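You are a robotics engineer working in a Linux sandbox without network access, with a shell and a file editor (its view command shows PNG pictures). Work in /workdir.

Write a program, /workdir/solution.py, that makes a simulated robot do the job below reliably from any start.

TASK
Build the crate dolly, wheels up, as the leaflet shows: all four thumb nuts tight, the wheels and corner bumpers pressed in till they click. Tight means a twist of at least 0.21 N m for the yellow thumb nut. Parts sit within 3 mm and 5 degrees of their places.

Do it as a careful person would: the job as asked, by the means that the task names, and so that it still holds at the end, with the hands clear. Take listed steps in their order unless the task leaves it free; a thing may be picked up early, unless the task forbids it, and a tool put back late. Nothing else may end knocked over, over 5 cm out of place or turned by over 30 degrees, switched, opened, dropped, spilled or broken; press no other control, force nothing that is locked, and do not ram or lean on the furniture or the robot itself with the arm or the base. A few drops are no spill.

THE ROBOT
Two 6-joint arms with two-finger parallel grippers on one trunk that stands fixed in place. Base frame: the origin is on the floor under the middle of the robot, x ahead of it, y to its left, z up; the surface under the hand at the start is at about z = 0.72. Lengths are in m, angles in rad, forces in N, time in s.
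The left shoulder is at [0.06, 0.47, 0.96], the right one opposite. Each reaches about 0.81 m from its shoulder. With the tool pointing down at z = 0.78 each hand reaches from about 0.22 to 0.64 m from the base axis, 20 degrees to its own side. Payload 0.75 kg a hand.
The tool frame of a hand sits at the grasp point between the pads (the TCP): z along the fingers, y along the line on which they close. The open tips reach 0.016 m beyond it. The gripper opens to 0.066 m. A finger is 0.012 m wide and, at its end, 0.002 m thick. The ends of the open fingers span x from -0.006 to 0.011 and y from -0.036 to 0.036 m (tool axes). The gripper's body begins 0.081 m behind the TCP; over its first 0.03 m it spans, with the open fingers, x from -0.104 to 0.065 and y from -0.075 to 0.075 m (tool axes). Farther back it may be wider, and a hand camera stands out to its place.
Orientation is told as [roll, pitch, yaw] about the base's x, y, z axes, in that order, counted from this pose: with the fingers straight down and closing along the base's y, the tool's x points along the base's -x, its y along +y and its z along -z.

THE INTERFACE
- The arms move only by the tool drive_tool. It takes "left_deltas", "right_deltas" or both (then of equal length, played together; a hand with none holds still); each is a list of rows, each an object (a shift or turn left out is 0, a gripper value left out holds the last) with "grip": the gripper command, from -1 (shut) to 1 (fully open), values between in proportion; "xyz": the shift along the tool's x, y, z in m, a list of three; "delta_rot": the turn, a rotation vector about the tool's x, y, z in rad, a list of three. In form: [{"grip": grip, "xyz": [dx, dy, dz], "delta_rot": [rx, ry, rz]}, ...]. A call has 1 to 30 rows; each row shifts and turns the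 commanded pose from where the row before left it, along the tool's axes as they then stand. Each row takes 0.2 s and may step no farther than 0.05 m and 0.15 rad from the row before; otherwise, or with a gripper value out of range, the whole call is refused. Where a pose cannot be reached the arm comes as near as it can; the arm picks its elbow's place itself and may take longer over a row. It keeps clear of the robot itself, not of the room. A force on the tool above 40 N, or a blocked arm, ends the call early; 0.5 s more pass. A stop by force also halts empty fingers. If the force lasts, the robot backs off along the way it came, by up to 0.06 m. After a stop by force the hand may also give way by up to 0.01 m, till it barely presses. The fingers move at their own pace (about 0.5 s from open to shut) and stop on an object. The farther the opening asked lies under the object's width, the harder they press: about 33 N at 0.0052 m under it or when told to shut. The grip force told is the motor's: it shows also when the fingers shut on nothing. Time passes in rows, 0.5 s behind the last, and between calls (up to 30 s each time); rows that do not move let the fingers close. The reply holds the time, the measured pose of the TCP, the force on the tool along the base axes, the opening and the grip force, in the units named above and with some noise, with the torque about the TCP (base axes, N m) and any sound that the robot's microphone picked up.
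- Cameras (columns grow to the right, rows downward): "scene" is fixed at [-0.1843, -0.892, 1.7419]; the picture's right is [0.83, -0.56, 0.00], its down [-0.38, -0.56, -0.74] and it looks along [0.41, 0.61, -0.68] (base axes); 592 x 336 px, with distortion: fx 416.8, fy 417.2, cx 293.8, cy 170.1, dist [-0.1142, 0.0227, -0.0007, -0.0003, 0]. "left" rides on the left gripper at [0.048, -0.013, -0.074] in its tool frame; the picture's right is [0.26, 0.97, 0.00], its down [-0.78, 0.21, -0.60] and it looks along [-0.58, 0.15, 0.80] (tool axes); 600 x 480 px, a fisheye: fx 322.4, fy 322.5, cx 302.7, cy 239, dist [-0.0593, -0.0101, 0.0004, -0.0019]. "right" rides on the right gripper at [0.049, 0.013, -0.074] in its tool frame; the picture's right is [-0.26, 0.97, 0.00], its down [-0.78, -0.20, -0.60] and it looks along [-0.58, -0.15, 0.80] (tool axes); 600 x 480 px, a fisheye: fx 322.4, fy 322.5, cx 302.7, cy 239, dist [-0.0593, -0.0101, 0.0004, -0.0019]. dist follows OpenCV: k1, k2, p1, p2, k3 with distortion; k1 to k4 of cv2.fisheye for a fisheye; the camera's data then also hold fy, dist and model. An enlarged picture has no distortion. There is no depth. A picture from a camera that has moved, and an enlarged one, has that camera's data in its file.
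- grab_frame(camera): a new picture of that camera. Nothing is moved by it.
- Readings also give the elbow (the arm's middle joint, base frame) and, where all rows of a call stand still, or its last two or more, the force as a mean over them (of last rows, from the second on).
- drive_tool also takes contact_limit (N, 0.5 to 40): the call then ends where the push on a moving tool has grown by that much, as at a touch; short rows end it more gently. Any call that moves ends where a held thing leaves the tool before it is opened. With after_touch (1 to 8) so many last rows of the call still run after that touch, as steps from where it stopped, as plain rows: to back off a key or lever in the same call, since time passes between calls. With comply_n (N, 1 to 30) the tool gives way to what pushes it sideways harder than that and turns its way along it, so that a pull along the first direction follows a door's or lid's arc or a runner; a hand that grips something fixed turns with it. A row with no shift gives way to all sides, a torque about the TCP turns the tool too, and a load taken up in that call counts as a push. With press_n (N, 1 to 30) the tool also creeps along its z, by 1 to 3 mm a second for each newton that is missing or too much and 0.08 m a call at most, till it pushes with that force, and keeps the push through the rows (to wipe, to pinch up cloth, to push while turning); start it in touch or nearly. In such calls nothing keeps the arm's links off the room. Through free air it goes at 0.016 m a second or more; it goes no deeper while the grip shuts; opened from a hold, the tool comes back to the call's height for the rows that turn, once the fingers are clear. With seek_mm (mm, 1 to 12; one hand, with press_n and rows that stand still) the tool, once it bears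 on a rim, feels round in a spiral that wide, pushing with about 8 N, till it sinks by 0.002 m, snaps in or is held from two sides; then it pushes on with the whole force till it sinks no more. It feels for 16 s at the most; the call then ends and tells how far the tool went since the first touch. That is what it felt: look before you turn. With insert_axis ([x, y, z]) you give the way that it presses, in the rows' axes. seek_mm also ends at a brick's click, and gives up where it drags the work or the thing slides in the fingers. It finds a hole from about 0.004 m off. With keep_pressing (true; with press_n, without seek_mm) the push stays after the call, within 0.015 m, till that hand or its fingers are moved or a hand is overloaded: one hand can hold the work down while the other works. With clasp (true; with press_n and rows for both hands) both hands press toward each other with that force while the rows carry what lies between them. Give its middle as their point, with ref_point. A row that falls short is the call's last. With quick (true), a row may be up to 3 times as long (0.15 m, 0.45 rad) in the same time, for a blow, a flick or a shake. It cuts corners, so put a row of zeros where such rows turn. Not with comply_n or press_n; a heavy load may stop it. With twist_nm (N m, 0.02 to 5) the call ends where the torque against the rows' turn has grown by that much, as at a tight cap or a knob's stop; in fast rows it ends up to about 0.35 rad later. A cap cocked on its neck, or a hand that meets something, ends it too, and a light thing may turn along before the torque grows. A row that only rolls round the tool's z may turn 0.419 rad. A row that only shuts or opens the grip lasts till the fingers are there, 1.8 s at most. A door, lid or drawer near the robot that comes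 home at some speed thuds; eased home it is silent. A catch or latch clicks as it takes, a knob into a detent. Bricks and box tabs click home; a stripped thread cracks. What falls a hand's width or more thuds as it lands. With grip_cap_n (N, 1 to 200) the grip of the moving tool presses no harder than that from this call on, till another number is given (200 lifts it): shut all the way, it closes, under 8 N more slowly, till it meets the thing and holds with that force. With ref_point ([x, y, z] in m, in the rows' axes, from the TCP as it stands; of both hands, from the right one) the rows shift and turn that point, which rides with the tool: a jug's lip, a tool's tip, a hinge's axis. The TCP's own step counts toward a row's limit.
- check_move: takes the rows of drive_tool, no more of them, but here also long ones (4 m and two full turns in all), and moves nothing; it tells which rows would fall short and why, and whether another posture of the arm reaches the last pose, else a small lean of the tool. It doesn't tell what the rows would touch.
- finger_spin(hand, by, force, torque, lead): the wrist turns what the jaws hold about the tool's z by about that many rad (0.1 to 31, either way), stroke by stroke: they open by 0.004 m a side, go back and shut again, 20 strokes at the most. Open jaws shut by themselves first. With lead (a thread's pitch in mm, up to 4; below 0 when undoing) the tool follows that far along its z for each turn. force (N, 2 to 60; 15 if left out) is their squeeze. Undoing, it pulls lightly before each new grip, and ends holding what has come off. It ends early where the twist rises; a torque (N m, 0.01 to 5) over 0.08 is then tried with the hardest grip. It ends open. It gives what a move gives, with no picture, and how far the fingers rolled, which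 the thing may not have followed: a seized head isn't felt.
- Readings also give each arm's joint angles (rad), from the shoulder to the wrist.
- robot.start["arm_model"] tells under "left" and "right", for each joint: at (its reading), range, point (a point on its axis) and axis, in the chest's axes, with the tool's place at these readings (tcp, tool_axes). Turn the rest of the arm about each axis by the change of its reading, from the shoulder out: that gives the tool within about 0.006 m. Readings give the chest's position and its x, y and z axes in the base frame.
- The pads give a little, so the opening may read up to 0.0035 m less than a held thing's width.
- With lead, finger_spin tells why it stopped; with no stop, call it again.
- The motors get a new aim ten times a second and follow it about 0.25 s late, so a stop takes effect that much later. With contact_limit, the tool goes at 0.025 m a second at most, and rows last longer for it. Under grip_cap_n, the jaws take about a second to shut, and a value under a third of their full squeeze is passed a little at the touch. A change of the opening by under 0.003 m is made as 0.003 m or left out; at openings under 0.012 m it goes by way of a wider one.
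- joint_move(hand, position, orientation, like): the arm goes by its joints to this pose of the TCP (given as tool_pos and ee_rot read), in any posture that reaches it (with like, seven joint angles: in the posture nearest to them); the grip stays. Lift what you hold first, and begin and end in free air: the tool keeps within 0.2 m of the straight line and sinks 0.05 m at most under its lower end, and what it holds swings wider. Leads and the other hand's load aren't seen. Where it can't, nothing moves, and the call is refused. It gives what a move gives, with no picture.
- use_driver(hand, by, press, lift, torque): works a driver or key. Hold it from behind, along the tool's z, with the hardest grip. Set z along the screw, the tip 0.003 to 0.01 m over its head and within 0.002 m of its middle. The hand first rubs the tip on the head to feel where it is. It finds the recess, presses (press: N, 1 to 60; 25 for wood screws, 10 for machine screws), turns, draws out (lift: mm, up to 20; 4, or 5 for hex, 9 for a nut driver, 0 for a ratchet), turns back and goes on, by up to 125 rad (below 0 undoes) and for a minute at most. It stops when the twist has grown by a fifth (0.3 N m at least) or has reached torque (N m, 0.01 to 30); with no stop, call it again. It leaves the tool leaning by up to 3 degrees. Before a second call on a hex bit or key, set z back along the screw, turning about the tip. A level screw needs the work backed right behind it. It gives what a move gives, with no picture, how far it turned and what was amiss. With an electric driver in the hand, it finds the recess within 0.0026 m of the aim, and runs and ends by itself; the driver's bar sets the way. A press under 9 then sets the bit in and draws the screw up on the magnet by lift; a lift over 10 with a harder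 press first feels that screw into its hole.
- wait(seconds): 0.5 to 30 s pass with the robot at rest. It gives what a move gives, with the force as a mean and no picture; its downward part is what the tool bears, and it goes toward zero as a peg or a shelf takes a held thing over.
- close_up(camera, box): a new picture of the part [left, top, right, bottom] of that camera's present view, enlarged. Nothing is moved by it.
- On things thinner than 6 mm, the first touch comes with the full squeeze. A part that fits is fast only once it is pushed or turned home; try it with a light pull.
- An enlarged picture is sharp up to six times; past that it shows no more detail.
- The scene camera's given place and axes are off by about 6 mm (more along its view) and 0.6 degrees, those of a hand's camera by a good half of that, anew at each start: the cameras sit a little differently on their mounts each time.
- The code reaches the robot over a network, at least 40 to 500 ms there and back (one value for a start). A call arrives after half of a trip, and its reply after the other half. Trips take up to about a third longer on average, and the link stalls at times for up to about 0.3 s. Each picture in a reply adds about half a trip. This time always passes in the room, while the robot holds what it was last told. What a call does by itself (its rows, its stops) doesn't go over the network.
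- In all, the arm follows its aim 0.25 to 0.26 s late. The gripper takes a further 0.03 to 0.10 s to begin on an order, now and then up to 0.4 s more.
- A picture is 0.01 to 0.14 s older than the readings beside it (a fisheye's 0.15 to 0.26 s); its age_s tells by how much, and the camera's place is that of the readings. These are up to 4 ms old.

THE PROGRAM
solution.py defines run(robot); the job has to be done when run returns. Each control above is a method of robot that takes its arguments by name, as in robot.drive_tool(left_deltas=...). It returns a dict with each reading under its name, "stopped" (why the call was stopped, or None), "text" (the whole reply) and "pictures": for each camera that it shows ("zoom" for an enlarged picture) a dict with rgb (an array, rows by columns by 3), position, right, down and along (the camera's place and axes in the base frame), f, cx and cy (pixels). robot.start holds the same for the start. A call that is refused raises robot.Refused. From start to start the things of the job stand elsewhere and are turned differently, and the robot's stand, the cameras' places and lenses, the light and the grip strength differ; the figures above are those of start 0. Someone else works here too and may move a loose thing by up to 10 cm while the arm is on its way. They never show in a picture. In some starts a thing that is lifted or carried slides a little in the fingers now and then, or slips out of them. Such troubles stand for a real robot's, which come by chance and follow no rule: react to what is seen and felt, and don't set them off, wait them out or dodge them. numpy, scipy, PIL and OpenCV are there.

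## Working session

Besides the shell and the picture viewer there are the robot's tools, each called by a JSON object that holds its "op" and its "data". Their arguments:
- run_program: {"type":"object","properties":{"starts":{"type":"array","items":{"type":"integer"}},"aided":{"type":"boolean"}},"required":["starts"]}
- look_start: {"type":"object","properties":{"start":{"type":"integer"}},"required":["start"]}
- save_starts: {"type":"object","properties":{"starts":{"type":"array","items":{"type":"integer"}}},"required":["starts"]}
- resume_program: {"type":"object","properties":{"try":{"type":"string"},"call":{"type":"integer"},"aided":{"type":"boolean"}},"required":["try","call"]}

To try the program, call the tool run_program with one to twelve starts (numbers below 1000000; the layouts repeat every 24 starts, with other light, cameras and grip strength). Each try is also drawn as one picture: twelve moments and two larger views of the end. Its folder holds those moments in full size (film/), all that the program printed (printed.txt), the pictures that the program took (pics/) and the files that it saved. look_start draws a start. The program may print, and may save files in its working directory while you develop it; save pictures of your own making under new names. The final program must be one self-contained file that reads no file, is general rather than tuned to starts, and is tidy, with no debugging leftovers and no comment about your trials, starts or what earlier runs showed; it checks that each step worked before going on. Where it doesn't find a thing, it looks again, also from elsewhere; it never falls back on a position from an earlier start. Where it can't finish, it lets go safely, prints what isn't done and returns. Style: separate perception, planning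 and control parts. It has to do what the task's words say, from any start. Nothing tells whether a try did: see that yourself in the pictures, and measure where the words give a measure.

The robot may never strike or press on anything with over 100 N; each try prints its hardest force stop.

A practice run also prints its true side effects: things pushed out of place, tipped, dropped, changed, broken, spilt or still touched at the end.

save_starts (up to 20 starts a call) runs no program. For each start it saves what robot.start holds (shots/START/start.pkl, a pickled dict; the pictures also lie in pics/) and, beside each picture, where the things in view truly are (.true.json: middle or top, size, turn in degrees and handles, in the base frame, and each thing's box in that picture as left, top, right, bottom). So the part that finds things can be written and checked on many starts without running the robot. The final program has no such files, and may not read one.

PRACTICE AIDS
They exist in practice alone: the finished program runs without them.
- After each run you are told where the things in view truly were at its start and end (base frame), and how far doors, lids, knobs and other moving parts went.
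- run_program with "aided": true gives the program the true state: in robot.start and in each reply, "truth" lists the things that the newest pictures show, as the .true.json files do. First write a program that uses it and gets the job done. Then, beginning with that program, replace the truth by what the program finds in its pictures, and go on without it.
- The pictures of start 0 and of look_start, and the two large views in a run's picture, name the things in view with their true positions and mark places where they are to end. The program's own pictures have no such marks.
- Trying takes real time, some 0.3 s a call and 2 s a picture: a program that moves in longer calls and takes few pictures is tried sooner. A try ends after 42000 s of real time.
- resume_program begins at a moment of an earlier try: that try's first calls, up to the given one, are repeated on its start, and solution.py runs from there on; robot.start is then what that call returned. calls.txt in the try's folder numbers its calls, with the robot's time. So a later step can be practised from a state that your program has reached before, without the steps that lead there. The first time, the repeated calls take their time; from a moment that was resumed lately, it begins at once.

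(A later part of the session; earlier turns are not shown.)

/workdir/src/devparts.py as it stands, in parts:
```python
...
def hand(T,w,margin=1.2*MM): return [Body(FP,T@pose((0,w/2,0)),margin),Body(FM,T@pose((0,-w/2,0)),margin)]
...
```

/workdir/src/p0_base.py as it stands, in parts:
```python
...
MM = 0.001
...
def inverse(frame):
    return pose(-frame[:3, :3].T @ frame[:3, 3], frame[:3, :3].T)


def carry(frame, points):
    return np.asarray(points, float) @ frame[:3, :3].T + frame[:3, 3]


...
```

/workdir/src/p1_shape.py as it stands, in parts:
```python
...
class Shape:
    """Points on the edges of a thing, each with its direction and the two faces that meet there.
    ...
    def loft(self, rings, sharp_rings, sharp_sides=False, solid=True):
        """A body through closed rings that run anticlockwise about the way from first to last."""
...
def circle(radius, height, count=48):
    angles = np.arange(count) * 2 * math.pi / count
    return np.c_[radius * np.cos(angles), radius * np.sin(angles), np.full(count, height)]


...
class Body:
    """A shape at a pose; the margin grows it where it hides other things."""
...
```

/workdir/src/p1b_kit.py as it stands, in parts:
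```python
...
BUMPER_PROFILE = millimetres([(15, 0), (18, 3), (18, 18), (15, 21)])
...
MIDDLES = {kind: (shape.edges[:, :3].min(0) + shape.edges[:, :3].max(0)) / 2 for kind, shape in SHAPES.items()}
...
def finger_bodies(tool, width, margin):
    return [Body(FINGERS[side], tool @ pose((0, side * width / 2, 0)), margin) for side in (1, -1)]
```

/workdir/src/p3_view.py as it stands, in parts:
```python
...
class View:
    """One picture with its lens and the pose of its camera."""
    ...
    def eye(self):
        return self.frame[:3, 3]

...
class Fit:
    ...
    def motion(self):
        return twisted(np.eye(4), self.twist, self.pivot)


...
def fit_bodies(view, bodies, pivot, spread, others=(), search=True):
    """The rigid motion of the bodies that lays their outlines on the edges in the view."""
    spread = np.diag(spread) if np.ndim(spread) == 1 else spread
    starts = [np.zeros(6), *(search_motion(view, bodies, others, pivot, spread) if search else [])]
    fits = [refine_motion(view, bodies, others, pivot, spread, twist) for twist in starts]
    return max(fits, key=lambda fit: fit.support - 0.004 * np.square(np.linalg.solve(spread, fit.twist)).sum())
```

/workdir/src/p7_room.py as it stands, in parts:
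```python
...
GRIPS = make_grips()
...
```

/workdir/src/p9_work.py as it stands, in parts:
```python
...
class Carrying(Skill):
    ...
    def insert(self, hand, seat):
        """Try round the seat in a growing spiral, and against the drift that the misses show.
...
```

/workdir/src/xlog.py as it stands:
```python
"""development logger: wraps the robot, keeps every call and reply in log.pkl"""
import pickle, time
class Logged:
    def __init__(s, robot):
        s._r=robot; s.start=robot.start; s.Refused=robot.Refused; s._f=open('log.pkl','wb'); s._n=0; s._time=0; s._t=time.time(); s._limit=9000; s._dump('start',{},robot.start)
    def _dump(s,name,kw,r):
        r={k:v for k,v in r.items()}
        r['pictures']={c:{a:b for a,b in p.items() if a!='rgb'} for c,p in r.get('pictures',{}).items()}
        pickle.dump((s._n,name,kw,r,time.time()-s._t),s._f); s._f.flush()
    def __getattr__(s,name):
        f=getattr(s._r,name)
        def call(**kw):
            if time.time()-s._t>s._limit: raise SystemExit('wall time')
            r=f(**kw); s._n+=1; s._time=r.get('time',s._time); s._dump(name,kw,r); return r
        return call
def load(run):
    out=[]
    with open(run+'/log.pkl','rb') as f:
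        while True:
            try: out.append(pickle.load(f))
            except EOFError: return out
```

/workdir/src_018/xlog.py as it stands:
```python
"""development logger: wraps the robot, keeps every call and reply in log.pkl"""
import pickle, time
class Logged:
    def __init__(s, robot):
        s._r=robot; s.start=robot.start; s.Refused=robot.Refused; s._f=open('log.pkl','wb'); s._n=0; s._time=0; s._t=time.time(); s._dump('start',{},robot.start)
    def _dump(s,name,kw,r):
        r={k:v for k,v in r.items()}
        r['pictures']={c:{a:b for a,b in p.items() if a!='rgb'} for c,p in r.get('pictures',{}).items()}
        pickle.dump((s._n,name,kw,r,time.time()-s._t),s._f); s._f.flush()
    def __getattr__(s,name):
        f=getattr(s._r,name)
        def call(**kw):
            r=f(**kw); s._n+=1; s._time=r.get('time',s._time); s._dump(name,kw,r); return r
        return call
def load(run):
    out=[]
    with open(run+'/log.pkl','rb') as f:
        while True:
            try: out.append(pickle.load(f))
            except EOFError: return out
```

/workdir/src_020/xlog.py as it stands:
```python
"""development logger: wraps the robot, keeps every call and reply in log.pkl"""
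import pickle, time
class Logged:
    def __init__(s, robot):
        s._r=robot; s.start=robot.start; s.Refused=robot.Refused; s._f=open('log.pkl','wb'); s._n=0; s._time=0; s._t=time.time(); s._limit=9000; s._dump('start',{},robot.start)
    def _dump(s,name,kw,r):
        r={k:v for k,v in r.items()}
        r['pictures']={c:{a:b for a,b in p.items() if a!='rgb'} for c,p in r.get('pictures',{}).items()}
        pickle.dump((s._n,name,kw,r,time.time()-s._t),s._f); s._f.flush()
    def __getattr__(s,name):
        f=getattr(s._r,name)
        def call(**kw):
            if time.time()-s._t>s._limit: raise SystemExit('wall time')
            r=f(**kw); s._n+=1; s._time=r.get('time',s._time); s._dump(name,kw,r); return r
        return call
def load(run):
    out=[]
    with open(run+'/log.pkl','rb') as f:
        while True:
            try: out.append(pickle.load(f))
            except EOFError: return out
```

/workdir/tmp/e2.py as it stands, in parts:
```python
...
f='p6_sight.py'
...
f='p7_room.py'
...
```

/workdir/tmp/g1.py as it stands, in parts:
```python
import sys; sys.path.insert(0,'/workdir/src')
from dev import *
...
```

```bash
cd /workdir/tmp; cat t_held.py t_held2.py; cat xlog.py; cat ../src/p8_plan.py
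```

```text
# dataset of first in-hand views of a kind
from off import *
import re
kind=sys.argv[1]; out=[]
for d in sorted(glob.glob(f'/workdir/runs/{sys.argv[2]}_start*')):
    run=d.split('/')[-1]; L=[l for l in open(d+'/x.txt')]; P=pics(run); log=load(d)
    for i,l in enumerate(L):
        s=l.split()
        if len(s)>4 and s[1:3]==['STEP','carry'] and s[4]==kind:
            n0=int(s[0]); side=s[3]; loc=np.array([float(x) for x in re.search(r'\[(.*?)\]',l).group(1).split()])*MM
            rest=[]
            for m in L[i+1:]:
                if 'CHECKPOINT' in m: break
                rest.append(m.split())
            g=[int(m[0]) for m in rest if m[1]=='gripped']
            if not g: continue
            job=pickle.load(open(d+'/s%04d.pkl'%n0,'rb')); job.rig.robot=r=Fake(); w=job.world; hand=job.rig.hands[side]
            part=min(w.loose(kind),key=lambda p:distance(p.local[:3,3],loc)); k=0; held=0
            for n,name,kw,rep,t in log:
                if n<=n0: continue
                if name=='grab_frame':
                    r.pic=pic(P[n]); v=job.sight.look(hand)
                    if n<g[0]: job.sight.locate(v,part,(4,1.5)[k]); k+=1
                    else:
                        out.append(dict(run=run,n=n,pic=P[n],frame=v.frame,tool=hand.tool,width=hand.width,squeeze=hand.squeeze,part=w.frame(part),grip=int(s[s.index('grip')+1]),k=held)); held+=1
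                        if held==2: break
                elif 'left_width' in rep:
                    job.rig.read(rep)
                    if n==g[0]:
                        w.put(part,w.frame(part),side); part.local[:3,3]-=EY*carry(part.local,MIDDLES[kind]*(0,0,1))[1]; hand.load=part
pickle.dump(out,open(f'held_{kind}.pkl','wb')); print(len(out))
from off import *
D=pickle.load(open('held_bumper.pkl','rb'))
def shape(a,b,c):
    s=Shape("dark")
    rings=[circle(r*MM,z*MM)*(a/18,b/18,1) for r,z in [(15,0),(18,3),(18,18),(15,21)]]
    rings=[(r-(0,0,10.5*MM))*(1,1,c)+(0,0,10.5*MM) for r in rings]
    s.loft(rings,()); return s
def view_of(e):
    v=View(pic(e['pic'])); v.frame=e['frame']; v.blockers=finger_bodies(e['tool'],e['width']+.5*MM,2.5*MM); return v
def aligned(e):
    f=e['part'].copy(); y=f[:3,:3].T@e['tool'][:3,1]; return f@pose(axes=about_z(math.atan2(y[1],y[0])-math.pi/2))
def fit(e,v,sh,within=3,swing=.025):
    tool=e['tool']; frame=aligned(e)
    spread=np.zeros((6,6)); spread[:3,:3]=tool[:3,:3]*np.array([within,.6,within])*MM; spread[3:,3:]=tool[:3,:3]*np.array([.015,swing*within,.012])
    f=fit_bodies(v,[Body(sh,frame)],carry(frame,MIDDLES['bumper']),spread)
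    return f,np.r_[f.twist[:3]@tool[:3,:3],f.twist[3:]@tool[:3,:3]]*1000
if __name__=='__main__':
    E=[e for e in D if e['k']==0][::2]; V=[view_of(e) for e in E]
    print('widths',np.array([e['width'] for e in E])*1000)
    for a,b,c in [(18,18,1),(18,17,1),(18.5,17,1),(19,17,1),(19,16,1),(19.5,16,1),(18.5,16,1),(18.5,16,1.04),(19,16,1.04),(19,16.5,1.04),(18.5,16.5,1.04),(19,15.5,1.04)]:
        sh=shape(a,b,c); R=[fit(e,v,sh) for e,v in zip(E,V)]
        T=np.array([r[1] for r in R]); print(a,b,c,'support %.2f'%np.mean([r[0].support for r in R]),'mean',T.mean(0),'sd',T.std(0))
from p7_room import *
from p5_hand import *
from collections import Counter, namedtuple
# ======================================================================
# Planning: poses and ways for the hands
# ======================================================================

HOVER = 45 * MM
LONGEST = 0.597
MOST_ROLL = {"brace": 0.65, "nut": 0.4}


def strain(chain, tools, slack=0.0):
    """How awkward each pose is for the arm; endless where the arm cannot take it."""
    q, stretch = chain.solve(tools), chain.stretch(tools)
    lean = np.arccos(np.clip(-tools[..., 2, 2], -1, 1))
    cost = ((lean / (30 * DEG)) ** 2 + 0.5 * q[..., 3] ** 2 + 1.5 * ramp(stretch, 0.575, LONGEST)
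            + ramp(stretch, 0.26, 0.18) + ramp(np.abs(q[..., 5]), 2.2, 2.9)
            + ramp(q[..., 4], 0.6, 0.3) + ramp(q[..., 4], 1.9, 2.1))
    hovering = np.linalg.norm(chain.wrist(tools) + HOVER * EZ, axis=-1)
    possible = (chain.allows(q, 0.06 - 12 * slack) & (np.maximum(stretch, hovering - 3 * MM) < LONGEST + slack)
                & (np.abs(q[..., 3]) < 1.7 + 25 * slack) & (lean < 66 * DEG + 25 * slack))
    return np.where(possible, cost, np.inf)


def pose_costs(hand, kind, tools, fingers, relief, slack=0.0):
    """The cost of coming straight down to each of these poses; the slack eases the limits."""
    level = np.abs(tools[..., 2, 1]) < MOST_ROLL.get(kind, 0.25) + 20 * slack
    costs = np.where(level, strain(hand.chain, tools, slack), np.inf)
    left = np.isfinite(costs)
    gaps = relief.gaps(tools[left], BODY_POINTS[hand.side], Relief.WIDE)
    costs[left] += np.where(gaps < 9 * MM - 1.5 * slack, np.inf, 2 * ramp(gaps, 22 * MM, 9 * MM))
    left = np.isfinite(costs)
    costs[left] += relief.crowding(tools[left], fingers, 0.5 * MM - slack)
    return costs


def grip_costs(hand, kind, frame, relief, grips=None, slack=0.0, turns=SYMMETRIES):
    """For a part at this pose: the cost of each grip (rows) in each turn about the part (columns)."""
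    grips = grips or GRIPS[kind]
    tools = frame @ turns[kind] @ np.array([grip.tool for grip in grips])[:, None]
    costs = np.empty(tools.shape[:2])
    for width in {grip.width for grip in grips}:
        rows = [k for k, grip in enumerate(grips) if grip.width == width]
        costs[rows] = pose_costs(hand, kind, tools[rows], grips[rows[0]].fingers, relief, slack)
    return costs + [[grip.cost] for grip in grips]


def within_reach(chain, tool):
    """The pose, drawn towards the shoulder if it is too far out."""
    return shifted(tool, -unit(chain.wrist(tool)) * max(0, chain.stretch(tool) - LONGEST - 3 * MM))


def hand_points(hand):
    """In the tool's axes: points on the hand and on what it holds."""
    load = [carry(hand.load.local, PART_POINTS[hand.load.kind])] if hand.load else []
    return np.vstack([finger_points(hand.width), BODY_POINTS[hand.side], *load])


def route(hand, start, goal, relief):
    """Poses that take the hand and its load from start to goal, no higher than they must be; or None."""
    chain = hand.chain
    first, last = chain.solve(start), chain.solve(goal)
    count = math.ceil(max(np.abs(last - first).max() / 0.11, np.linalg.norm(goal[:3, 3] - start[:3, 3]) / 0.03, 1))
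    shares = np.linspace(0, 1, count + 1)
    points, margin = hand_points(hand), 28 * MM if hand.load and hand.load.kind == "brace" else 14 * MM
    for bow in (0, 0.06, 0.12, -0.06):
        tools = np.array([chain.forward(first + share * (last - first)) for share in shares])
        tools[:, :3, 3] = np.linspace(start[:3, 3], goal[:3, 3], count + 1)
        tools[:, 0, 3] -= bow * np.sin(math.pi * shares)
        lacks = np.maximum(margin - relief.gaps(tools, points, Relief.WIDE), 0)
        rises = [lacks[max(0, k - 2):k + 3].max() for k in range(count + 1)]
        tools = [within_reach(chain, shifted(tool, rise * EZ)) for tool, rise in zip(tools, rises)]
        tools = [*line(start, tools[0], 0.02)[:-1], *tools, *line(tools[-1], goal, 0.015)]
        q = chain.solve(np.array(tools))
        if max(rises) < 0.16 and chain.allows(q, -0.05).all() and np.abs(np.diff(q, axis=0)).max() < 0.5:
            return tools


def viewpoint(hand, point, distance=0.24, swing=0.0):
    """A pose from which the hand's camera has the point in plain view; or None."""
    away = point - hand.chain.shoulder
    for pitch in range(0, 41, 10):
        tool = tool_pose((0.5 * math.atan2(away[1], away[0]) + swing) / DEG, pitch)
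        tool[:3, 3] = point - tool[:3, :3] @ (distance * about_y(-20 * DEG)[:, 2] + hand.mount[:3, 3])
        if hand.chain.stretch(tool) < 0.59 and hand.chain.allows(hand.chain.solve(tool), 0.1):
            return tool


# ======================================================================
# Planning: where the deck stands while the hands work on it
# ======================================================================

BLOCK_EDGE = BLOCK_X + BLOCK_HALF[0]
HOME = tuple(DECK_HOME[:2, 3])
NEAR_STATION = 12 * MM
STATIONS = [(x * MM, y * MM) for x in (40, 18, -50, -72, -94, -135) for y in range(-55, 56, 11)]


def lifted_deck(station, tilt):
    """On the mat: the deck's pose with its near edge raised."""
    return pose((station[0] + DECK_HALF[0], station[1], 0), about_y(tilt)) @ pose((-DECK_HALF[0], 0, DECK_THICKNESS))


def resting_deck(station):
    """On the mat: the deck lies flat, or with its near part on the braces' blocks, or wholly on them."""
    if station[0] < BLOCK_EDGE:
        return pose((*station, BLOCK_HEIGHT + SLAB))
    rise = (BLOCK_HEIGHT + SLAB - DECK_THICKNESS) * (station[0] - DECK_HALF[0] < BLOCK_EDGE)
    return lifted_deck(station, rise / (station[0] + DECK_HALF[0] - BLOCK_EDGE))


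def clearances(points, start, end, extent):
    """How far the deck stays from these points of the mat, at each moment of its way between two stations."""
    offsets = points[:, None, :2] - np.linspace(start, end, 12)
    return np.maximum(extent[0] - offsets, offsets - extent[1]).max(-1).min(0)


def peg_hold(hand, pitch):
    """On the deck: the tool round the near peg on its side."""
    return tool_pose(0, pitch, (-PEG_X, math.copysign(PEG_Y, hand.chain.shoulder[1]), 2 * MM))


def clear_of_trunk(hand, tool):
    x, _, z = carry(tool, BODY_POINTS[hand.side]).T
    return np.maximum(x - TRUNK_FRONT, z - TRUNK_TOP).min() > 6 * MM


def peg_pitch(hands, decks):
    """A pitch with which these hands can hold their pegs with the deck at these poses; or None."""
    for pitch in (8, 0, -8, -15, -22):
        tools = [(hand, deck @ peg_hold(hand, pitch)) for hand in hands for deck in decks]
        if all(clear_of_trunk(hand, tool) and strain(hand.chain, tool, 2 * MM) < np.inf for hand, tool in tools):
            return pitch


def unease(hands, seat, mat, station):
    """How hard the work on a seat is with the deck at this station."""
    if seat.is_handle:
        return 0.0 if distance(station, HOME) < NEAR_STATION else np.inf
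    deck = mat @ resting_deck(station)
    tools = deck @ seat.local @ PLAIN_GRIPS[seat.kind]
    cost = min(strain(hand.chain, tools).min() + 1.5 * (seat.local[1, 3] * hand.chain.shoulder[1] < 0)
               for hand in hands.values())
    if seat.kind == "nut":
        tools = deck @ seat.local @ SPINNING_POSES
        cost = 0.5 * min(cost, 1.5) + min(strain(hand.chain, tools).min() for hand in hands.values())
    overhang = BLOCK_EDGE - station[0] - seat.local[0, 3]
    if overhang > 0.055:
        return np.inf if seat.kind in ("nut", "wheel") else cost + 0.4
    return 0.7 * cost + 0.3 * (overhang > 0.01) if seat.kind == "wheel" else cost


# ======================================================================
# Planning: the next step of the job
# ======================================================================

Carry = namedtuple("Carry", "cost hand part grip turn seat spot")
Fasten = namedtuple("Fasten", "cost hand seat tool peg_pitch")
Nudge = namedtuple("Nudge", "cost hand part start end")
Shift = namedtuple("Shift", "station pitch")
Spot = namedtuple("Spot", "carrier local plain", defaults=[False])

PRESS_OPENINGS = {"wheel": 22 * MM, "bumper": 0.0}


def spinning_pose(yaw):
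    """From the nut's underside: the pads round the nut, and the middle of the wrist on its axis."""
    return tool_pose(yaw, math.asin(TIP_MIDDLE / (Chain.HAND + TIP)) / DEG, (0, 0, 5.5 * MM))


def pressing_poses(kind):
    """From the part's origin, in the deck's axes: the fingertips' lowest corners on its top."""
    top = BUMPER_HEIGHT if kind == "bumper" else math.sqrt(WHEEL_RADIUS ** 2 - (PRESS_OPENINGS[kind] / 2) ** 2)
    yaws = range(0, 360, 10) if kind == "bumper" else [base + yaw for base in (0, 180) for yaw in range(-30, 31, 10)]
    tools = [(tool_pose(yaw, pitch, (0, 0, top)), pitch) for yaw in yaws for pitch in range(-24, 49, 6)]
    return np.array([shifted(tool, -4.9 * MM * np.sign(pitch) * tool[:3, 0]) for tool, pitch in tools])


def make_spots(kind):
    """Places where a part may be put down for a while; the plain ones lie in a grid on the mat."""
    if kind == "brace":
        return ([Spot("deck", pose(millimetres((-12, y, 4)))) for y in (-90, -65, -40, 0, 40, 65, 90)]
                + [Spot("deck", pose(millimetres((-116, 0, 0))))]
                + [Spot("mat", pose(millimetres((0, y, 0)), about_z(math.pi / 2))) for y in (-385, -245, 245, 385)])
    spots = [Spot("mat", pose((x * MM, y * MM, AXLE_REACH * (kind == "wheel")), about_z(yaw * DEG)), True)
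             for x in range(-140, 141, 40) for y in range(-385, 386, 55)
             for yaw in range(0, 360, 45 if kind == "fork" else 360)]
    if kind == "wheel":
        spots += [Spot("mat", pose((*middle, WHEEL_RADIUS), about_z(math.pi / 2) @ Z_TO_X)) for middle in CHOCKS]
        return spots + [Spot("deck", pose((-14 * MM, y * MM, WHEEL_RADIUS), Z_TO_X)) for y in (-60, -20, 20, 60)]
    if kind == "fork":
        return spots + [Spot("deck", pose(millimetres((-14, y, 4)), about_z(yaw)))
                        for y in (-100, -50, 0, 50, 100) for yaw in (0, math.pi)]
    return spots + [Spot("deck", pose(millimetres((-109, y, 0)))) for y in (-75, -25, 25, 75)]


def side_spots(kind, radius):
    """Places where a round part may stand on its rim, halfway through being turned over."""
    return [Spot("mat", pose((x * MM, y * MM, radius), about_z(yaw * DEG) @ Z_TO_X) @ pose(-MIDDLES[kind]), True)
            for x in (-110, -30, 50) for y in range(-385, 386, 55) for yaw in range(0, 360, 45)]


SPOTS = {kind: make_spots(kind) for kind in KINDS}
SIDE_SPOTS = {"nut": side_spots("nut", 14.7 * MM), "bumper": side_spots("bumper", 18 * MM)}
SPINNING_POSES = np.array([spinning_pose(yaw) for yaw in range(0, 360, 30)])
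PRESSING_POSES = {kind: pressing_poses(kind) for kind in PRESS_OPENINGS}


def cheapest(steps):
    return min((step for step in steps if step and step.cost < np.inf), key=lambda step: step.cost, default=None)


class Planner:
    """Chooses each step anew from the state of the world; what has failed before costs more."""

    EXTRA_CARRY, SKEWED, EASY, HOPELESS = 3.5, 5.0, 1.8, 16.0
    MOST_REGRIPS, MOST_NUDGES = 4, 6

    def __init__(self, hands, world):
        self.hands, self.world = hands, world
        self.failures = Counter()
        self.target, self.nudges, self.impasses, self.may_improvise = None, 0, 0, False

    @property
    def slack(self):
        return min(self.impasses, 3) * MM

    def relent(self):
        """With no step in sight: forgive what has failed, and allow grips with less room."""
        self.impasses += 1
        self.may_improvise = self.impasses > 1
        self.failures.clear()
        for part in self.world.loose():
            part.regrips = 0

    def blame(self, step):
        if isinstance(step, Carry):
            row = GRIPS[step.part.kind].index(step.grip)
            self.failures.update([(step.part, row), (step.part, row, step.turn), (step.seat, row)])
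< truncated lines 294-319 >
... == "brace" else picks
        totals = picks.min(1) + puts
        best = totals.argmin()
        return Carry(totals[best] + 2 * ramp(part.score, 0.7, 0.4), hand, part, GRIPS[part.kind][best],
                     picks[best].argmin(), seat, spot)

    def free_spots(self, kind, spots, relief, way):
        """Of these spots, those with room for such a part, off this way of the deck."""
        def cost(spot):
            points = carry(spot.local, PART_POINTS[kind])[:, :2]
            if spot.carrier == "deck":
                return max(0, (np.abs(points) - DECK_HALF).max()) / (30 * MM)
            fits = (np.abs(points) < MAT_HALF - 4 * MM).all() and clearances(points, *way, extent).min() > 25 * MM
            return 1.0 * (spot.plain and kind == "wheel") if fits else np.inf

        extent, points = self.extent(), PART_POINTS[kind]
        spots = [spot for spot in spots if cost(spot) < np.inf]
        frames = np.array([self.world.carrier_frame(spot.carrier) @ spot.local for spot in spots]).reshape(-1, 4, 4)
        costs = relief.crowding(frames, points, (-3 if kind == "wheel" else -0.7) * MM) + [*map(cost, spots)]
        costs += 4 * (relief.gaps(frames, points, Relief.WIDE) < -5 * MM) * [spot.carrier == "mat" for spot in spots]
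        return [(spot, frame, cost) for spot, frame, cost in zip(spots, frames, costs) if cost < np.inf]

    def put_down(self, part, relief, onward, way):
        """The best carry to a free spot, counting what comes after; or else a step that turns the part over."""
        if part.kind == "fork" and part.local[2, 2] < 0.5:
            return self.nudge(part, relief)
        return (self.carry_to_spot(part, SPOTS[part.kind], 48 if part.kind == "fork" else 12, relief, onward, way)
                or self.carry_to_spot(part, SIDE_SPOTS.get(part.kind, ()), 64, relief, onward, way))

    def carry_to_spot(self, part, spots, count, relief, onward, way):
        spots, steps, known = self.free_spots(part.kind, spots, relief, way), [], {}
        for hand in self.hands.values():
            picks = self.pick_costs(hand, part, relief)
            for k in self.promising(hand, spots, count) if picks.min() < np.inf else ():
                spot, frame, crowding = spots[k]
                if k not in known:
                    known[k] = {h: grip_costs(h, part.kind, frame, relief).min(1) for h in self.hands.values()}
                steps.append(self.carry(hand, part, picks, known[k][hand] + crowding + onward(known[k]), spot=spot))
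        return cheapest(steps)

    def promising(self, hand, spots, count):
        """The special spots, and of the plain ones some in easy reach of this hand and some between the hands."""
        places = np.array([frame[:2, 3] for _, frame, _ in spots]).reshape(-1, 2)
        crowding = 0.1 * np.array([cost for _, _, cost in spots])
        reaches = {h: np.linalg.norm(places - h.chain.shoulder[:2], axis=1) for h in self.hands.values()}
        return {*(k for k, (spot, _, _) in enumerate(spots) if not spot.plain),
                *np.argsort(np.abs(reaches[hand] - 0.42) + crowding)[:count],
                *np.argsort(np.max(list(reaches.values()), axis=0) + crowding)[:count // 2]}

    def nudge(self, part, relief):
        """A push with the shut fingers that tips a fork over which lies on its side or on its cheeks."""
        frame, steps = self.world.frame(part), []
        if abs(frame[2, 0]) > 0.7:
            pushes = [((math.copysign(9.3, frame[2, 0]), -32, 3), -frame[:3, 2])]
        else:
            pushes = [((16.3 * side, -10, 7), -side * frame[:3, 0]) for side in (1, -1)]
        for point, way in pushes if self.nudges < self.MOST_NUDGES else ():
            tips = carry(frame, millimetres(point)) + np.outer((-9 * MM, 22 * MM), unit(way * (1, 1, 0)))
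            tools = np.array([[tool_pose(yaw, pitch, end) for end in tips]
                              for yaw in range(0, 360, 20) for pitch in range(0, 41, 10)])
            for hand in self.hands.values():
                costs = pose_costs(hand, "fork", tools, finger_points(0), relief).sum(1)
                costs += 5 * (Relief(self.world).gaps(tools[:, 0], finger_points(0), Relief.TIGHT) < 0)
                start, end = inverse(frame) @ tools[costs.argmin()]
                steps.append(Nudge(2 * self.EXTRA_CARRY + costs.min(), hand, part, start, end))
        return cheapest(steps)

    def spot_for_load(self, hand):
        """The nearest spot at which the hand can put down what it holds, as it holds it; or None."""
        relief, part = Relief(self.world), hand.load
        grips = [Grip(inverse(part.local), hand.width)]
        for spots in (SPOTS[part.kind], SIDE_SPOTS.get(part.kind, ())):
            step = cheapest(Carry(grip_costs(hand, part.kind, frame, relief, grips).min() + crowding
                                  + 5 * distance(frame[:3, 3], hand.tool[:3, 3]), hand, part, grips[0], 0, None, spot)
                            for spot, frame, crowding in self.free_spots(part.kind, spots, relief, (self.station,) * 2))
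            if step:
                return step

    def put_away(self, part, way):
        def onward(costs):
            return 0.5 * min(cost.min() for cost in costs.values()) if part.kind != "brace" else 0

        return self.put_down(part, Relief(self.world, [part]), onward, way)

    def robbery(self, part, seat):
        """The cost of taking a part across the deck from a side that needs it."""
        side = np.sign(part.local[1, 3])
        needed = sum(other.kind == part.kind and not other.part and other.local[1, 3] * side > 0
                     for other in self.world.seats)
        spare = sum(other.local[1, 3] * side > 0 for other in self.world.loose(part.kind)) - needed
        return 1.5 * self.EXTRA_CARRY * (part.carrier == "mat" and seat.local[1, 3] * side < 0 and spare < 1)

    def bring(self, parts, seats):
        """The best carry of one of these parts towards one of these seats: straight there, or by way of a new grip."""
        options = []
        for part in parts:
            relief = Relief(self.world, [part])
            puts = {hand: {seat: self.seat_costs(hand, seat, relief) for seat in seats} for hand in self.hands.values()}
            steps = []
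            for hand in self.hands.values():
                picks = self.pick_costs(hand, part, relief)
                steps += [self.carry(hand, part, picks, costs + self.robbery(part, seat), seat)
                          for seat, costs in puts[hand].items()]
            onward = {hand: np.min([costs + self.robbery(part, seat) for seat, costs in puts[hand].items()], axis=0)
                      for hand in puts}
            options.append((part, relief, onward, cheapest(steps)))
        direct = cheapest(option[3] for option in options)
        if direct and direct.cost < 2 * self.EXTRA_CARRY:
            return direct
        return cheapest([direct] + [self.put_down(
            part, relief, lambda costs: self.EXTRA_CARRY + min((costs[h] + puts[h]).min() for h in puts),
            (self.station,) * 2) for part, relief, puts, _ in options if part.regrips < self.MOST_REGRIPS])

    def spin(self, hand, seat):
        """Turning a nut, best with the other hand on a peg that is far enough from it."""
        costs = strain(hand.chain, self.world.deck @ seat.local @ SPINNING_POSES)
        apart = seat.local[1, 3] * hand.chain.shoulder[1] > 0
        pitch = peg_pitch([hand.other], [self.world.deck]) if apart and self.failures[seat, hand] < 2 else None
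        return Fasten(costs.min() + (pitch is None) + self.failures[seat, hand], hand, seat, None, pitch)

    def press(self, hand, seat):
        """Pressing a part home, best so that the push does not load the weak joint of the forearm."""
        poses, fingers = PRESSING_POSES[seat.kind], finger_points(PRESS_OPENINGS[seat.kind])
        tools = self.world.deck @ pose(seat.local[:3, 3]) @ poses
        costs = pose_costs(hand, seat.kind, tools, fingers, Relief(self.world, [seat.part]))
        for k in np.flatnonzero(np.isfinite(costs)):
            costs[k] += (hand.chain.jacobian(hand.chain.solve(tools[k]))[2, 3] / 0.015) ** 2
        return Fasten(costs.min() + self.failures[seat, hand], hand, seat, poses[costs.argmin()], None)

    def fasten(self, seat):
        return cheapest((self.spin if seat.kind == "nut" else self.press)(hand, seat) for hand in self.hands.values())

    def blocks(self, part, seat):
        """Whether a loose part lies on a seat or close to it."""
        points = carry(self.world.deck @ seat.local, PART_POINTS[seat.kind])
        return part.carrier == "deck" and self.world.body(part).distance(points).min() < 4 * MM

    def work(self, seats):
        """The best step on these seats with the deck where it is; what lies in their way goes first."""
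        empty = [seat for seat in seats if not seat.part]
        for part in self.world.loose():
            if any(self.blocks(part, seat) for seat in seats) and part.regrips < self.MOST_REGRIPS:
                step = empty and part.kind == empty[0].kind and self.bring([part], empty)
                step = step or self.put_away(part, (self.station,) * 2)
                if step and step.cost < self.HOPELESS:
                    return step
        step = cheapest(self.fasten(seat) for seat in seats if seat.part)
        return step or (self.bring(self.world.loose(empty[0].kind), empty) if empty else None)

    def extent(self):
        """The corners of the deck with the loose parts that ride on it."""
        points = np.vstack([-DECK_HALF, DECK_HALF, *(carry(part.local, PART_POINTS[part.kind])[:, :2]
                                                     for part in self.world.loose() if part.carrier == "deck")])
        return points.min(0), points.max(0)

    def in_the_way(self, station):
        """The parts on the mat that the deck would come too close to, and those that it would take out of reach."""
        def hinders(part):
            if part.carrier == "deck":
                return self.reaches(part, self.station) and not self.reaches(part, station)
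            gaps = clearances(carry(part.local, PART_POINTS[part.kind]), self.station, station, extent)
            return gaps.min() < min(14 * MM, gaps[0] - 1 * MM)

        extent = self.extent()
        return [part for part in self.world.loose() if hinders(part)]

    def shifting_pitch(self, station):
        return peg_pitch(self.hands.values(), (self.world.deck, self.world.mat @ resting_deck(station)))

    def worth(self, station, stages):
        """How much of the job can be done in its order at this station, less what it takes to get there."""
        worth = -2.0 * len(self.in_the_way(station)) - 6 * np.abs(np.subtract(station, HOME)).sum()
        for seats in stages:
            costs = np.array([unease(self.hands, seat, self.world.mat, station) for seat in seats])
            worth += np.maximum(3 - costs, 0).sum()
            if costs.max() > self.EASY:
                break
        return worth

    def shift(self, station, parts):
        """The next step that takes the deck to this station, with these parts in its way."""
        self.target = station
        if not parts:
            return Shift(station, self.shifting_pitch(station))
        if all(part.regrips < self.MOST_REGRIPS for part in parts):
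            return cheapest(self.put_away(part, (self.station, station)) for part in parts)

    def reaches(self, part, station):
        """Whether a hand can get at a part that rides on the deck, with the deck at this station."""
        frame = self.world.mat @ resting_deck(station) @ part.local
        tools = frame @ SYMMETRIES[part.kind][:, None] @ np.array([grip.tool for grip in GRIPS[part.kind]])
        return any(np.isfinite(strain(hand.chain, tools)[np.abs(tools[..., 2, 1]) < 0.25]).any()
                   for hand in self.hands.values())

    def can_shift(self, station):
        return distance(station, self.station) > NEAR_STATION and self.shifting_pitch(station) is not None

    def move_deck(self, stages, helps):
        """The next step that takes the deck to the best of the stations that help; or None."""
        stations = [station for station in STATIONS
                    if self.failures[station,] < 2 and helps(station) and self.can_shift(station)]
        stuck = {part for part in self.world.loose() if part.regrips >= self.MOST_REGRIPS}
        for station in sorted(stations, key=lambda station: -self.worth(station, stages)):
            parts = self.in_the_way(station)
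            step = stuck.isdisjoint(parts) and self.shift(station, parts)
            if step:
                return step
            stuck.update(parts if stuck.isdisjoint(parts) else ())
        self.target = None

    def make_room(self, kind):
        """A step that takes a close neighbour away from a part of this kind; or None."""
        def crowds(other, part):
            points = carry(self.world.frame(part), PART_POINTS[kind])
            return other is not part and self.world.body(other).distance(points).min() < 25 * MM

        return cheapest(self.put_away(other, (self.station,) * 2) for other in self.world.loose()
                        if any(crowds(other, part) for part in self.world.loose(kind)))

    def improvise(self, stages):
        """Once for each impasse: change something, so that a step may open up."""
        def serves(station):
            return any(unease(self.hands, seat, self.world.mat, station) < self.EASY for seat in stages[0])

        if self.may_improvise:
            self.may_improvise = False
            return self.impasses % 2 == 0 and self.make_room(stages[0][0].kind) or self.move_deck(stages, serves)

    def next_step(self, stages):
        """The next step towards the open seats, given stage by stage; or None if there is none."""
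        def eases_work(station):
            return any(unease(self.hands, seat, self.world.mat, station) < min(self.EASY - 0.2, cost - 0.4)
                       for seat, cost in costs.items())

        def fetches_part(station):
            return any(self.reaches(part, station) and not self.reaches(part, self.station)
                       for part in self.world.loose(stages[0][0].kind) if part.carrier == "deck")

        step = self.target and self.can_shift(self.target) and self.shift(self.target, self.in_the_way(self.target))
        if step:
            return step
        self.target = None
        costs = {seat: unease(self.hands, seat, self.world.mat, self.station) for seat in stages[0]}
        return (self.work([seat for seat in stages[0] if costs[seat] < self.EASY])
                or self.move_deck(stages, eases_work)
                or self.work([seat for seat in stages[0] if costs[seat] < np.inf])
                or self.move_deck(stages, fetches_part)
                or self.improvise(stages))cat: xlog.py: No such file or directory
```

```bash
cd /workdir/tmp; cat ../src/xlog.py; cat > t_h23.py <<'E'
# in-hand views rebuilt from the logged overlays
import sys,glob,pickle,re
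sys.path.insert(0,'/workdir/src')
from p10_job import *
from xlog import load
def clean(d,n):
    fs=sorted(glob.glob(d+'/o%04d_*.jpg'%n))
    if not fs: return None
    ims=[cv2.imread(f) for f in fs[:7]]
    im=np.median(ims,0).astype(np.uint8) if len(ims)>2 else ims[0]
    b,g,r=cv2.split(im.astype(int)); m=cv2.dilate(np.uint8((g-np.maximum(r,b))>25),np.ones((5,5),np.uint8))
    im=cv2.inpaint(im,m,2,cv2.INPAINT_NS)
    return cv2.resize(im,None,fx=.5,fy=.5,interpolation=cv2.INTER_AREA)[:,:,::-1].copy()
if __name__=='__main__':
  kind=sys.argv[1]; out=[]
  for d in sorted(glob.glob('/workdir/runs/023_start*')):
    L=open(d+'/x.txt').readlines(); log=load(d); cnt=0
    for i,l in enumerate(L):
        s=l.split()
        if len(s)>4 and s[1:3]==['STEP','carry'] and s[4]==kind and cnt<4:
            n0=int(s[0]); side=s[3]; rest=[]
            for m in L[i+1:]:
                if 'CHECKPOINT' in m: break
                rest.append(m.split())
            g=[int(m[0]) for m in rest if m[1]=='gripped']
            if not g: continue
            cnt+=1
            job=pickle.load(open(d+'/s%04d.pkl'%n0,'rb')); hand=job.rig.hands[side]; k=0
            for n,name,kw,rep,t in log:
                if n<g[0] or n>int(rest[-1][0]): continue
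                if name=='grab_frame':
                    rgb=clean(d,n)
                    if rgb is None or width>.035: continue
                    out.append(dict(run=d[-2:],n=n,t=tm-t0,pic=dict(rep['pictures'][side],rgb=rgb),mount=hand.mount,width=width,grip=int(s[s.index('grip')+1]),k=k,side=side)); k+=1
                    if k==4: break
                elif 'left_width' in rep:
                    width=rep[side+'_width']; tm=rep['time']
                    if n==g[0]: t0=tm
  pickle.dump(out,open(f'h23_{kind}.pkl','wb')); print(len(out))
E
python3 t_h23.py bumper
cat > t_h23b.py <<'E'
from t_h23 import *
np.set_printoptions(precision=1,suppress=True,linewidth=200)
D=pickle.load(open('h23_bumper.pkl','rb'))
def shape(s):
    sh=Shape("dark"); sh.loft([circle(r,z)*(1+.011*s,1-.094*s,1) for r,z in BUMPER_PROFILE],()); return sh
S=[0,.25,.5,.75,1]; SH=[shape(s) for s in S]
for e in D[:70]:
    v=View(e['pic']); v.frame=e['mount']; v.blockers=finger_bodies(np.eye(4),e['width']+.5*MM,2.5*MM)
    if e['k']==0: frame=inverse(GRIPS['bumper'][e['grip']].tool); within=3
    else: within=.8
    spread=np.diag([within*MM,.6*MM,within*MM,.015,.025*within,.012])
    F=[fit_bodies(v,[Body(sh,frame)],carry(frame,MIDDLES['bumper']),spread) for sh in SH]
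    b=np.argmax([f.support for f in F]); frame=F[b].motion@frame
    print(e['run'],e['n'],e['k'],'t=%.1f w=%.1f'%(e['t'],e['width']*1000),' '.join('%.2f'%f.support for f in F),S[b],F[b].twist*1000)
E
python3 t_h23b.py
```

```text
"""development logger: wraps the robot, keeps every call and reply in log.pkl"""
import pickle, time
class Logged:
    def __init__(s, robot):
        s._r=robot; s.start=robot.start; s.Refused=robot.Refused; s._f=open('log.pkl','wb'); s._n=0; s._time=0; s._t=time.time(); s._limit=9000; s._dump('start',{},robot.start)
    def _dump(s,name,kw,r):
        r={k:v for k,v in r.items()}
        r['pictures']={c:{a:b for a,b in p.items() if a!='rgb'} for c,p in r.get('pictures',{}).items()}
        pickle.dump((s._n,name,kw,r,time.time()-s._t),s._f); s._f.flush()
    def __getattr__(s,name):
        f=getattr(s._r,name)
        def call(**kw):
            if time.time()-s._t>s._limit: raise SystemExit('wall time')
            r=f(**kw); s._n+=1; s._time=r.get('time',s._time); s._dump(name,kw,r); return r
        return call
def load(run):
    out=[]
    with open(run+'/log.pkl','rb') as f:
        while True:
            try: out.append(pickle.load(f))
            except EOFError: return out
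131
72 1030 0 t=7.5 w=31.1 0.47 0.52 0.57 0.73 0.79 1 [-1.1  0.2 -0.6  1.2 10.8  0.6]
72 1032 1 t=10.5 w=31.1 0.51 0.54 0.61 0.76 0.81 1 [ 0.1 -0.1 -0.1  2.   1.   0.9]
72 1042 2 t=24.5 w=34.0 0.81 0.79 0.59 0.44 0.40 0 [  0.3  -0.1  -0.5  -4.1 -10.   -0.9]
72 1045 3 t=28.9 w=34.0 0.65 0.61 0.53 0.44 0.36 0 [-0.1  0.   0.3 -5.2 -1.7 -0.7]
72 1090 0 t=5.5 w=31.1 0.55 0.69 0.74 0.86 0.90 1 [-0.1 -0.2  0.   1.  26.   0.5]
72 1092 1 t=8.3 w=33.7 0.72 0.78 0.66 0.55 0.46 0.25 [ 0.5  0.1 -0.7  3.9 -5.4 -0.1]
72 1114 0 t=11.5 w=31.4 0.39 0.45 0.55 0.72 0.78 1 [ 1.2 -0.1 -0.1  0.3  0.3  1.3]
72 1116 1 t=14.3 w=34.0 0.69 0.69 0.52 0.46 0.38 0 [ 0.3  0.1 -0.3  6.9 -8.6  0.2]
72 1125 2 t=25.9 w=34.8 0.59 0.57 0.45 0.34 0.30 0 [-0.1  0.1  0.1 -2.7 -1.1 -0.1]
72 1135 3 t=54.0 w=34.4 0.45 0.36 0.30 0.29 0.25 0 [ 0.3  0.1 -0.   3.6 12.4 -0.2]
72 1157 0 t=4.9 w=31.8 0.39 0.47 0.54 0.69 0.80 1 [ 0.3  0.1 -0.1 -1.6 16.7 -1.6]
72 1159 1 t=7.7 w=34.4 0.63 0.69 0.59 0.40 0.36 0.25 [ 0.5 -0.2 -0.8 -7.2  0.1 -0.7]
73 1286 0 t=8.7 w=30.9 0.44 0.52 0.67 0.78 0.83 1 [-1.2 -0.2  0.6 -1.7 23.7 -0.7]
73 1288 1 t=11.3 w=30.9 0.41 0.48 0.61 0.79 0.88 1 [ 0.1 -0.  -0.1 -3.  -1.1 -1. ]
73 1297 2 t=23.1 w=34.2 0.85 0.78 0.61 0.48 0.36 0 [ 0.3  0.1 -0.5 -1.1 -8.8  0.1]
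73 1300 3 t=27.6 w=34.2 0.64 0.63 0.63 0.53 0.40 0 [ 0.1  0.1 -0.2  0.1 -2.9  0.5]
73 1353 0 t=5.1 w=30.9 0.38 0.44 0.62 0.78 0.91 1 [ 0.5  0.1  0.8 -2.6  8.4 -0.4]
73 1355 1 t=7.9 w=33.3 0.80 0.82 0.58 0.54 0.44 0.25 [ 0.6 -0.2 -1.1  1.9 -1.8 -1. ]
73 1376 0 t=4.7 w=30.9 0.46 0.53 0.73 0.85 0.92 1 [  0.3  -0.2   0.8  -0.4 -13.5   0.4]
73 1378 1 t=7.5 w=30.9 0.43 0.49 0.55 0.73 0.87 1 [ 0.1  0.  -0.1 -0.4 -1.9 -0.2]
73 1383 2 t=14.4 w=33.9 0.74 0.75 0.63 0.52 0.42 0.25 [ 0.9  0.2 -1.5  5.4  0.5  0.2]
73 1405 0 t=7.1 w=31.5 0.46 0.51 0.55 0.61 0.72 1 [ 0.4 -0.3 -0.3  5.2 16.4 -0. ]
73 1407 1 t=10.1 w=34.2 0.84 0.80 0.63 0.46 0.37 0 [ 0.4  0.2 -0.7 -5.1  4.9 -0.6]
74 973 0 t=7.2 w=32.0 0.43 0.48 0.59 0.76 0.84 1 [-0.8 -0.1 -0.9 -0.5 12.6  0.7]
74 975 1 t=10.6 w=32.0 0.38 0.44 0.49 0.68 0.78 1 [ 0.1 -0.  -0.1  1.7  0.9  0. ]
74 987 2 t=34.9 w=34.9 0.79 0.75 0.55 0.43 0.36 0 [ 0.4  0.1 -0.5  1.4 -8.6  0. ]
74 990 3 t=39.8 w=34.9 0.69 0.68 0.54 0.40 0.29 0 [-0.1  0.   0.  -2.  -3.1  0.1]
74 1026 0 t=6.9 w=31.7 0.32 0.37 0.46 0.62 0.72 1 [ -0.4   0.1  -0.2  -0.2 -14.6  -0.1]
74 1028 1 t=10.1 w=34.2 0.61 0.63 0.49 0.40 0.33 0.25 [ 0.5 -0.1 -0.9  0.6 -1.3 -0.4]
74 1051 0 t=5.1 w=31.7 0.48 0.57 0.70 0.84 0.88 1 [ 0.8 -0.1 -0.   1.8 11.3  1.8]
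74 1053 1 t=8.0 w=31.7 0.34 0.44 0.51 0.65 0.81 1 [ 0.1  0.  -0.2  1.8  4.9  1.8]
74 1058 2 t=15.7 w=34.6 0.70 0.82 0.63 0.46 0.33 0.25 [ 0.4  0.1 -0.8  8.3 -2.4  0.1]
74 1082 0 t=6.5 w=31.4 0.49 0.59 0.73 0.87 0.90 1 [ 1.4  0.1 -1.2 -0.8 19.1 -0.8]
74 1084 1 t=9.5 w=33.9 0.68 0.82 0.68 0.52 0.44 0.25 [ 0.5 -0.2 -0.7 -6.7 -4.4 -0.5]
75 1124 0 t=10.5 w=32.0 0.37 0.45 0.60 0.78 0.78 1 [ 0.3 -0.2 -0.1  1.9  8.3  1.5]
75 1126 1 t=13.3 w=34.5 0.91 0.74 0.49 0.38 0.33 0 [ 0.2 -0.  -0.4  1.  -7.4  0.1]
75 1134 2 t=22.5 w=34.8 0.89 0.76 0.52 0.42 0.31 0 [ 0.1  0.  -0.3 -0.9 -4.3 -0.3]
75 1162 0 t=8.8 w=31.6 0.39 0.44 0.62 0.82 0.90 1 [ 1.5  0.6  1.5 -3.2 19.  -0.1]
75 1164 1 t=11.5 w=31.6 0.35 0.44 0.57 0.81 0.88 1 [ 0.1 -0.1 -0.   1.1  6.2  0.3]
75 1174 2 t=24.0 w=34.7 0.90 0.77 0.54 0.43 0.34 0 [ 0.3 -0.2 -0.6  1.1 -2.5  0. ]
75 1200 0 t=5.9 w=31.8 0.74 0.84 0.91 0.95 0.97 1 [-0.9 -0.  -0.7  1.9  6.6  0.1]
75 1202 1 t=8.7 w=34.0 0.77 0.84 0.70 0.49 0.39 0.25 [ 0.3  0.2 -0.4  4.6 -4.8 -0.8]
75 1212 2 t=36.5 w=34.8 0.35 0.34 0.27 0.27 0.21 0 [-1.  -0.4  1.   0.5 31.6  0.2]
75 1214 3 t=38.6 w=34.8 0.47 0.40 0.31 0.25 0.22 0 [-0.2 -0.   0.2  3.4 17.7 -0.7]
75 1264 0 t=10.0 w=31.6 0.74 0.81 0.83 0.91 0.94 1 [ 0.5 -0.  -1.2  3.5 35.9 -0.9]
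75 1266 1 t=12.6 w=31.6 0.45 0.50 0.61 0.78 0.82 1 [ 0.1  0.1 -0.   3.7  0.5 -0.8]
75 1272 2 t=20.5 w=34.7 0.64 0.63 0.57 0.54 0.45 0 [  0.2   0.   -0.1   7.  -17.8  -2.6]
75 1274 3 t=22.8 w=34.7 0.57 0.57 0.52 0.38 0.26 0.25 [ 0.1  0.  -0.5 -6.1  7.   2.6]
76 1001 0 t=6.2 w=31.5 0.42 0.47 0.60 0.78 0.89 1 [ 0.8 -0.2  0.  -2.6 -2.6 -1.5]
76 1003 1 t=8.6 w=31.5 0.45 0.48 0.61 0.79 0.88 1 [ 0.   0.  -0.1 -2.1  1.6 -0.7]
76 1009 2 t=15.8 w=34.4 0.81 0.73 0.53 0.42 0.37 0 [ 0.3  0.1 -0.4  1.4  0.3  0. ]
76 1032 0 t=5.4 w=31.9 0.42 0.47 0.55 0.73 0.88 1 [-0.1  0.1  0.4 -0.3 -2.8 -0.6]
76 1034 1 t=7.8 w=31.9 0.40 0.50 0.51 0.75 0.87 1 [-0.  -0.   0.   1.7 -1.4 -0.2]
76 1041 2 t=16.2 w=34.9 0.86 0.79 0.52 0.46 0.38 0 [ 0.4 -0.1 -0.5 -2.4 -2.3  0.5]
76 1044 3 t=20.2 w=34.9 0.69 0.63 0.54 0.45 0.37 0 [-0.1 -0.1  0.1 -0.9 -0.6  0.5]
76 1079 0 t=7.2 w=31.2 0.46 0.59 0.66 0.81 0.85 1 [ 0.  -0.1 -1.4  1.9 32.  -0.3]
76 1081 1 t=9.4 w=33.5 0.67 0.80 0.66 0.55 0.41 0.25 [ 0.5  0.1 -0.9  4.2 -4.1 -0.5]
76 1103 0 t=5.2 w=31.0 0.40 0.50 0.57 0.74 0.87 1 [-0.3 -0.2 -0.3 -0.3  2.  -0.8]
76 1105 1 t=7.6 w=33.5 0.84 0.80 0.60 0.45 0.35 0 [ 0.1 -0.  -0.3  1.1 -2.6  0.2]
76 1114 2 t=18.1 w=34.0 0.53 0.45 0.45 0.32 0.34 0 [-0.1 -0.  -0.1  0.7 -7.4  0.5]
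77 1249 0 t=9.9 w=31.0 0.40 0.47 0.56 0.69 0.72 1 [ -0.6  -0.1   0.9  -2.  -23.5   0.6]
77 1251 1 t=12.7 w=33.5 0.73 0.66 0.53 0.50 0.44 0 [ 0.5  0.  -0.8  5.3 -3.6 -0.5]
77 1259 2 t=28.6 w=33.8 0.80 0.72 0.56 0.45 0.41 0 [ 0.  -0.  -0.1  4.8 -0.1 -1. ]
77 1288 0 t=8.3 w=31.7 0.52 0.52 0.69 0.85 0.90 1 [-2.3  0.3  0.4  0.4  4.1 -1.2]
77 1290 1 t=11.3 w=31.7 0.52 0.53 0.62 0.77 0.87 1 [ 0.1  0.  -0.1 -0.6  1.2 -1.2]
77 1300 2 t=24.8 w=34.9 0.83 0.75 0.59 0.43 0.36 0 [ 0.5 -0.1 -0.7  3.2  3.   0.5]
77 1323 0 t=6.8 w=31.7 0.53 0.68 0.78 0.86 0.85 0.75 [ -0.7   0.4   0.9  -0.8 -57.2  -1.5]
77 1325 1 t=9.7 w=34.6 0.72 0.61 0.47 0.44 0.33 0 [ 0.5 -0.2 -0.7 -2.7 -5.3  0.6]
77 1335 2 t=38.7 w=34.9 0.46 0.34 0.23 0.18 0.18 0 [-0.3  0.3  0.5 -0.7 14.1  0.5]
77 1337 3 t=41.1 w=34.9 0.49 0.31 0.25 0.23 0.20 0 [-0.4 -0.  -0.   1.  22.5 -0.4]
```

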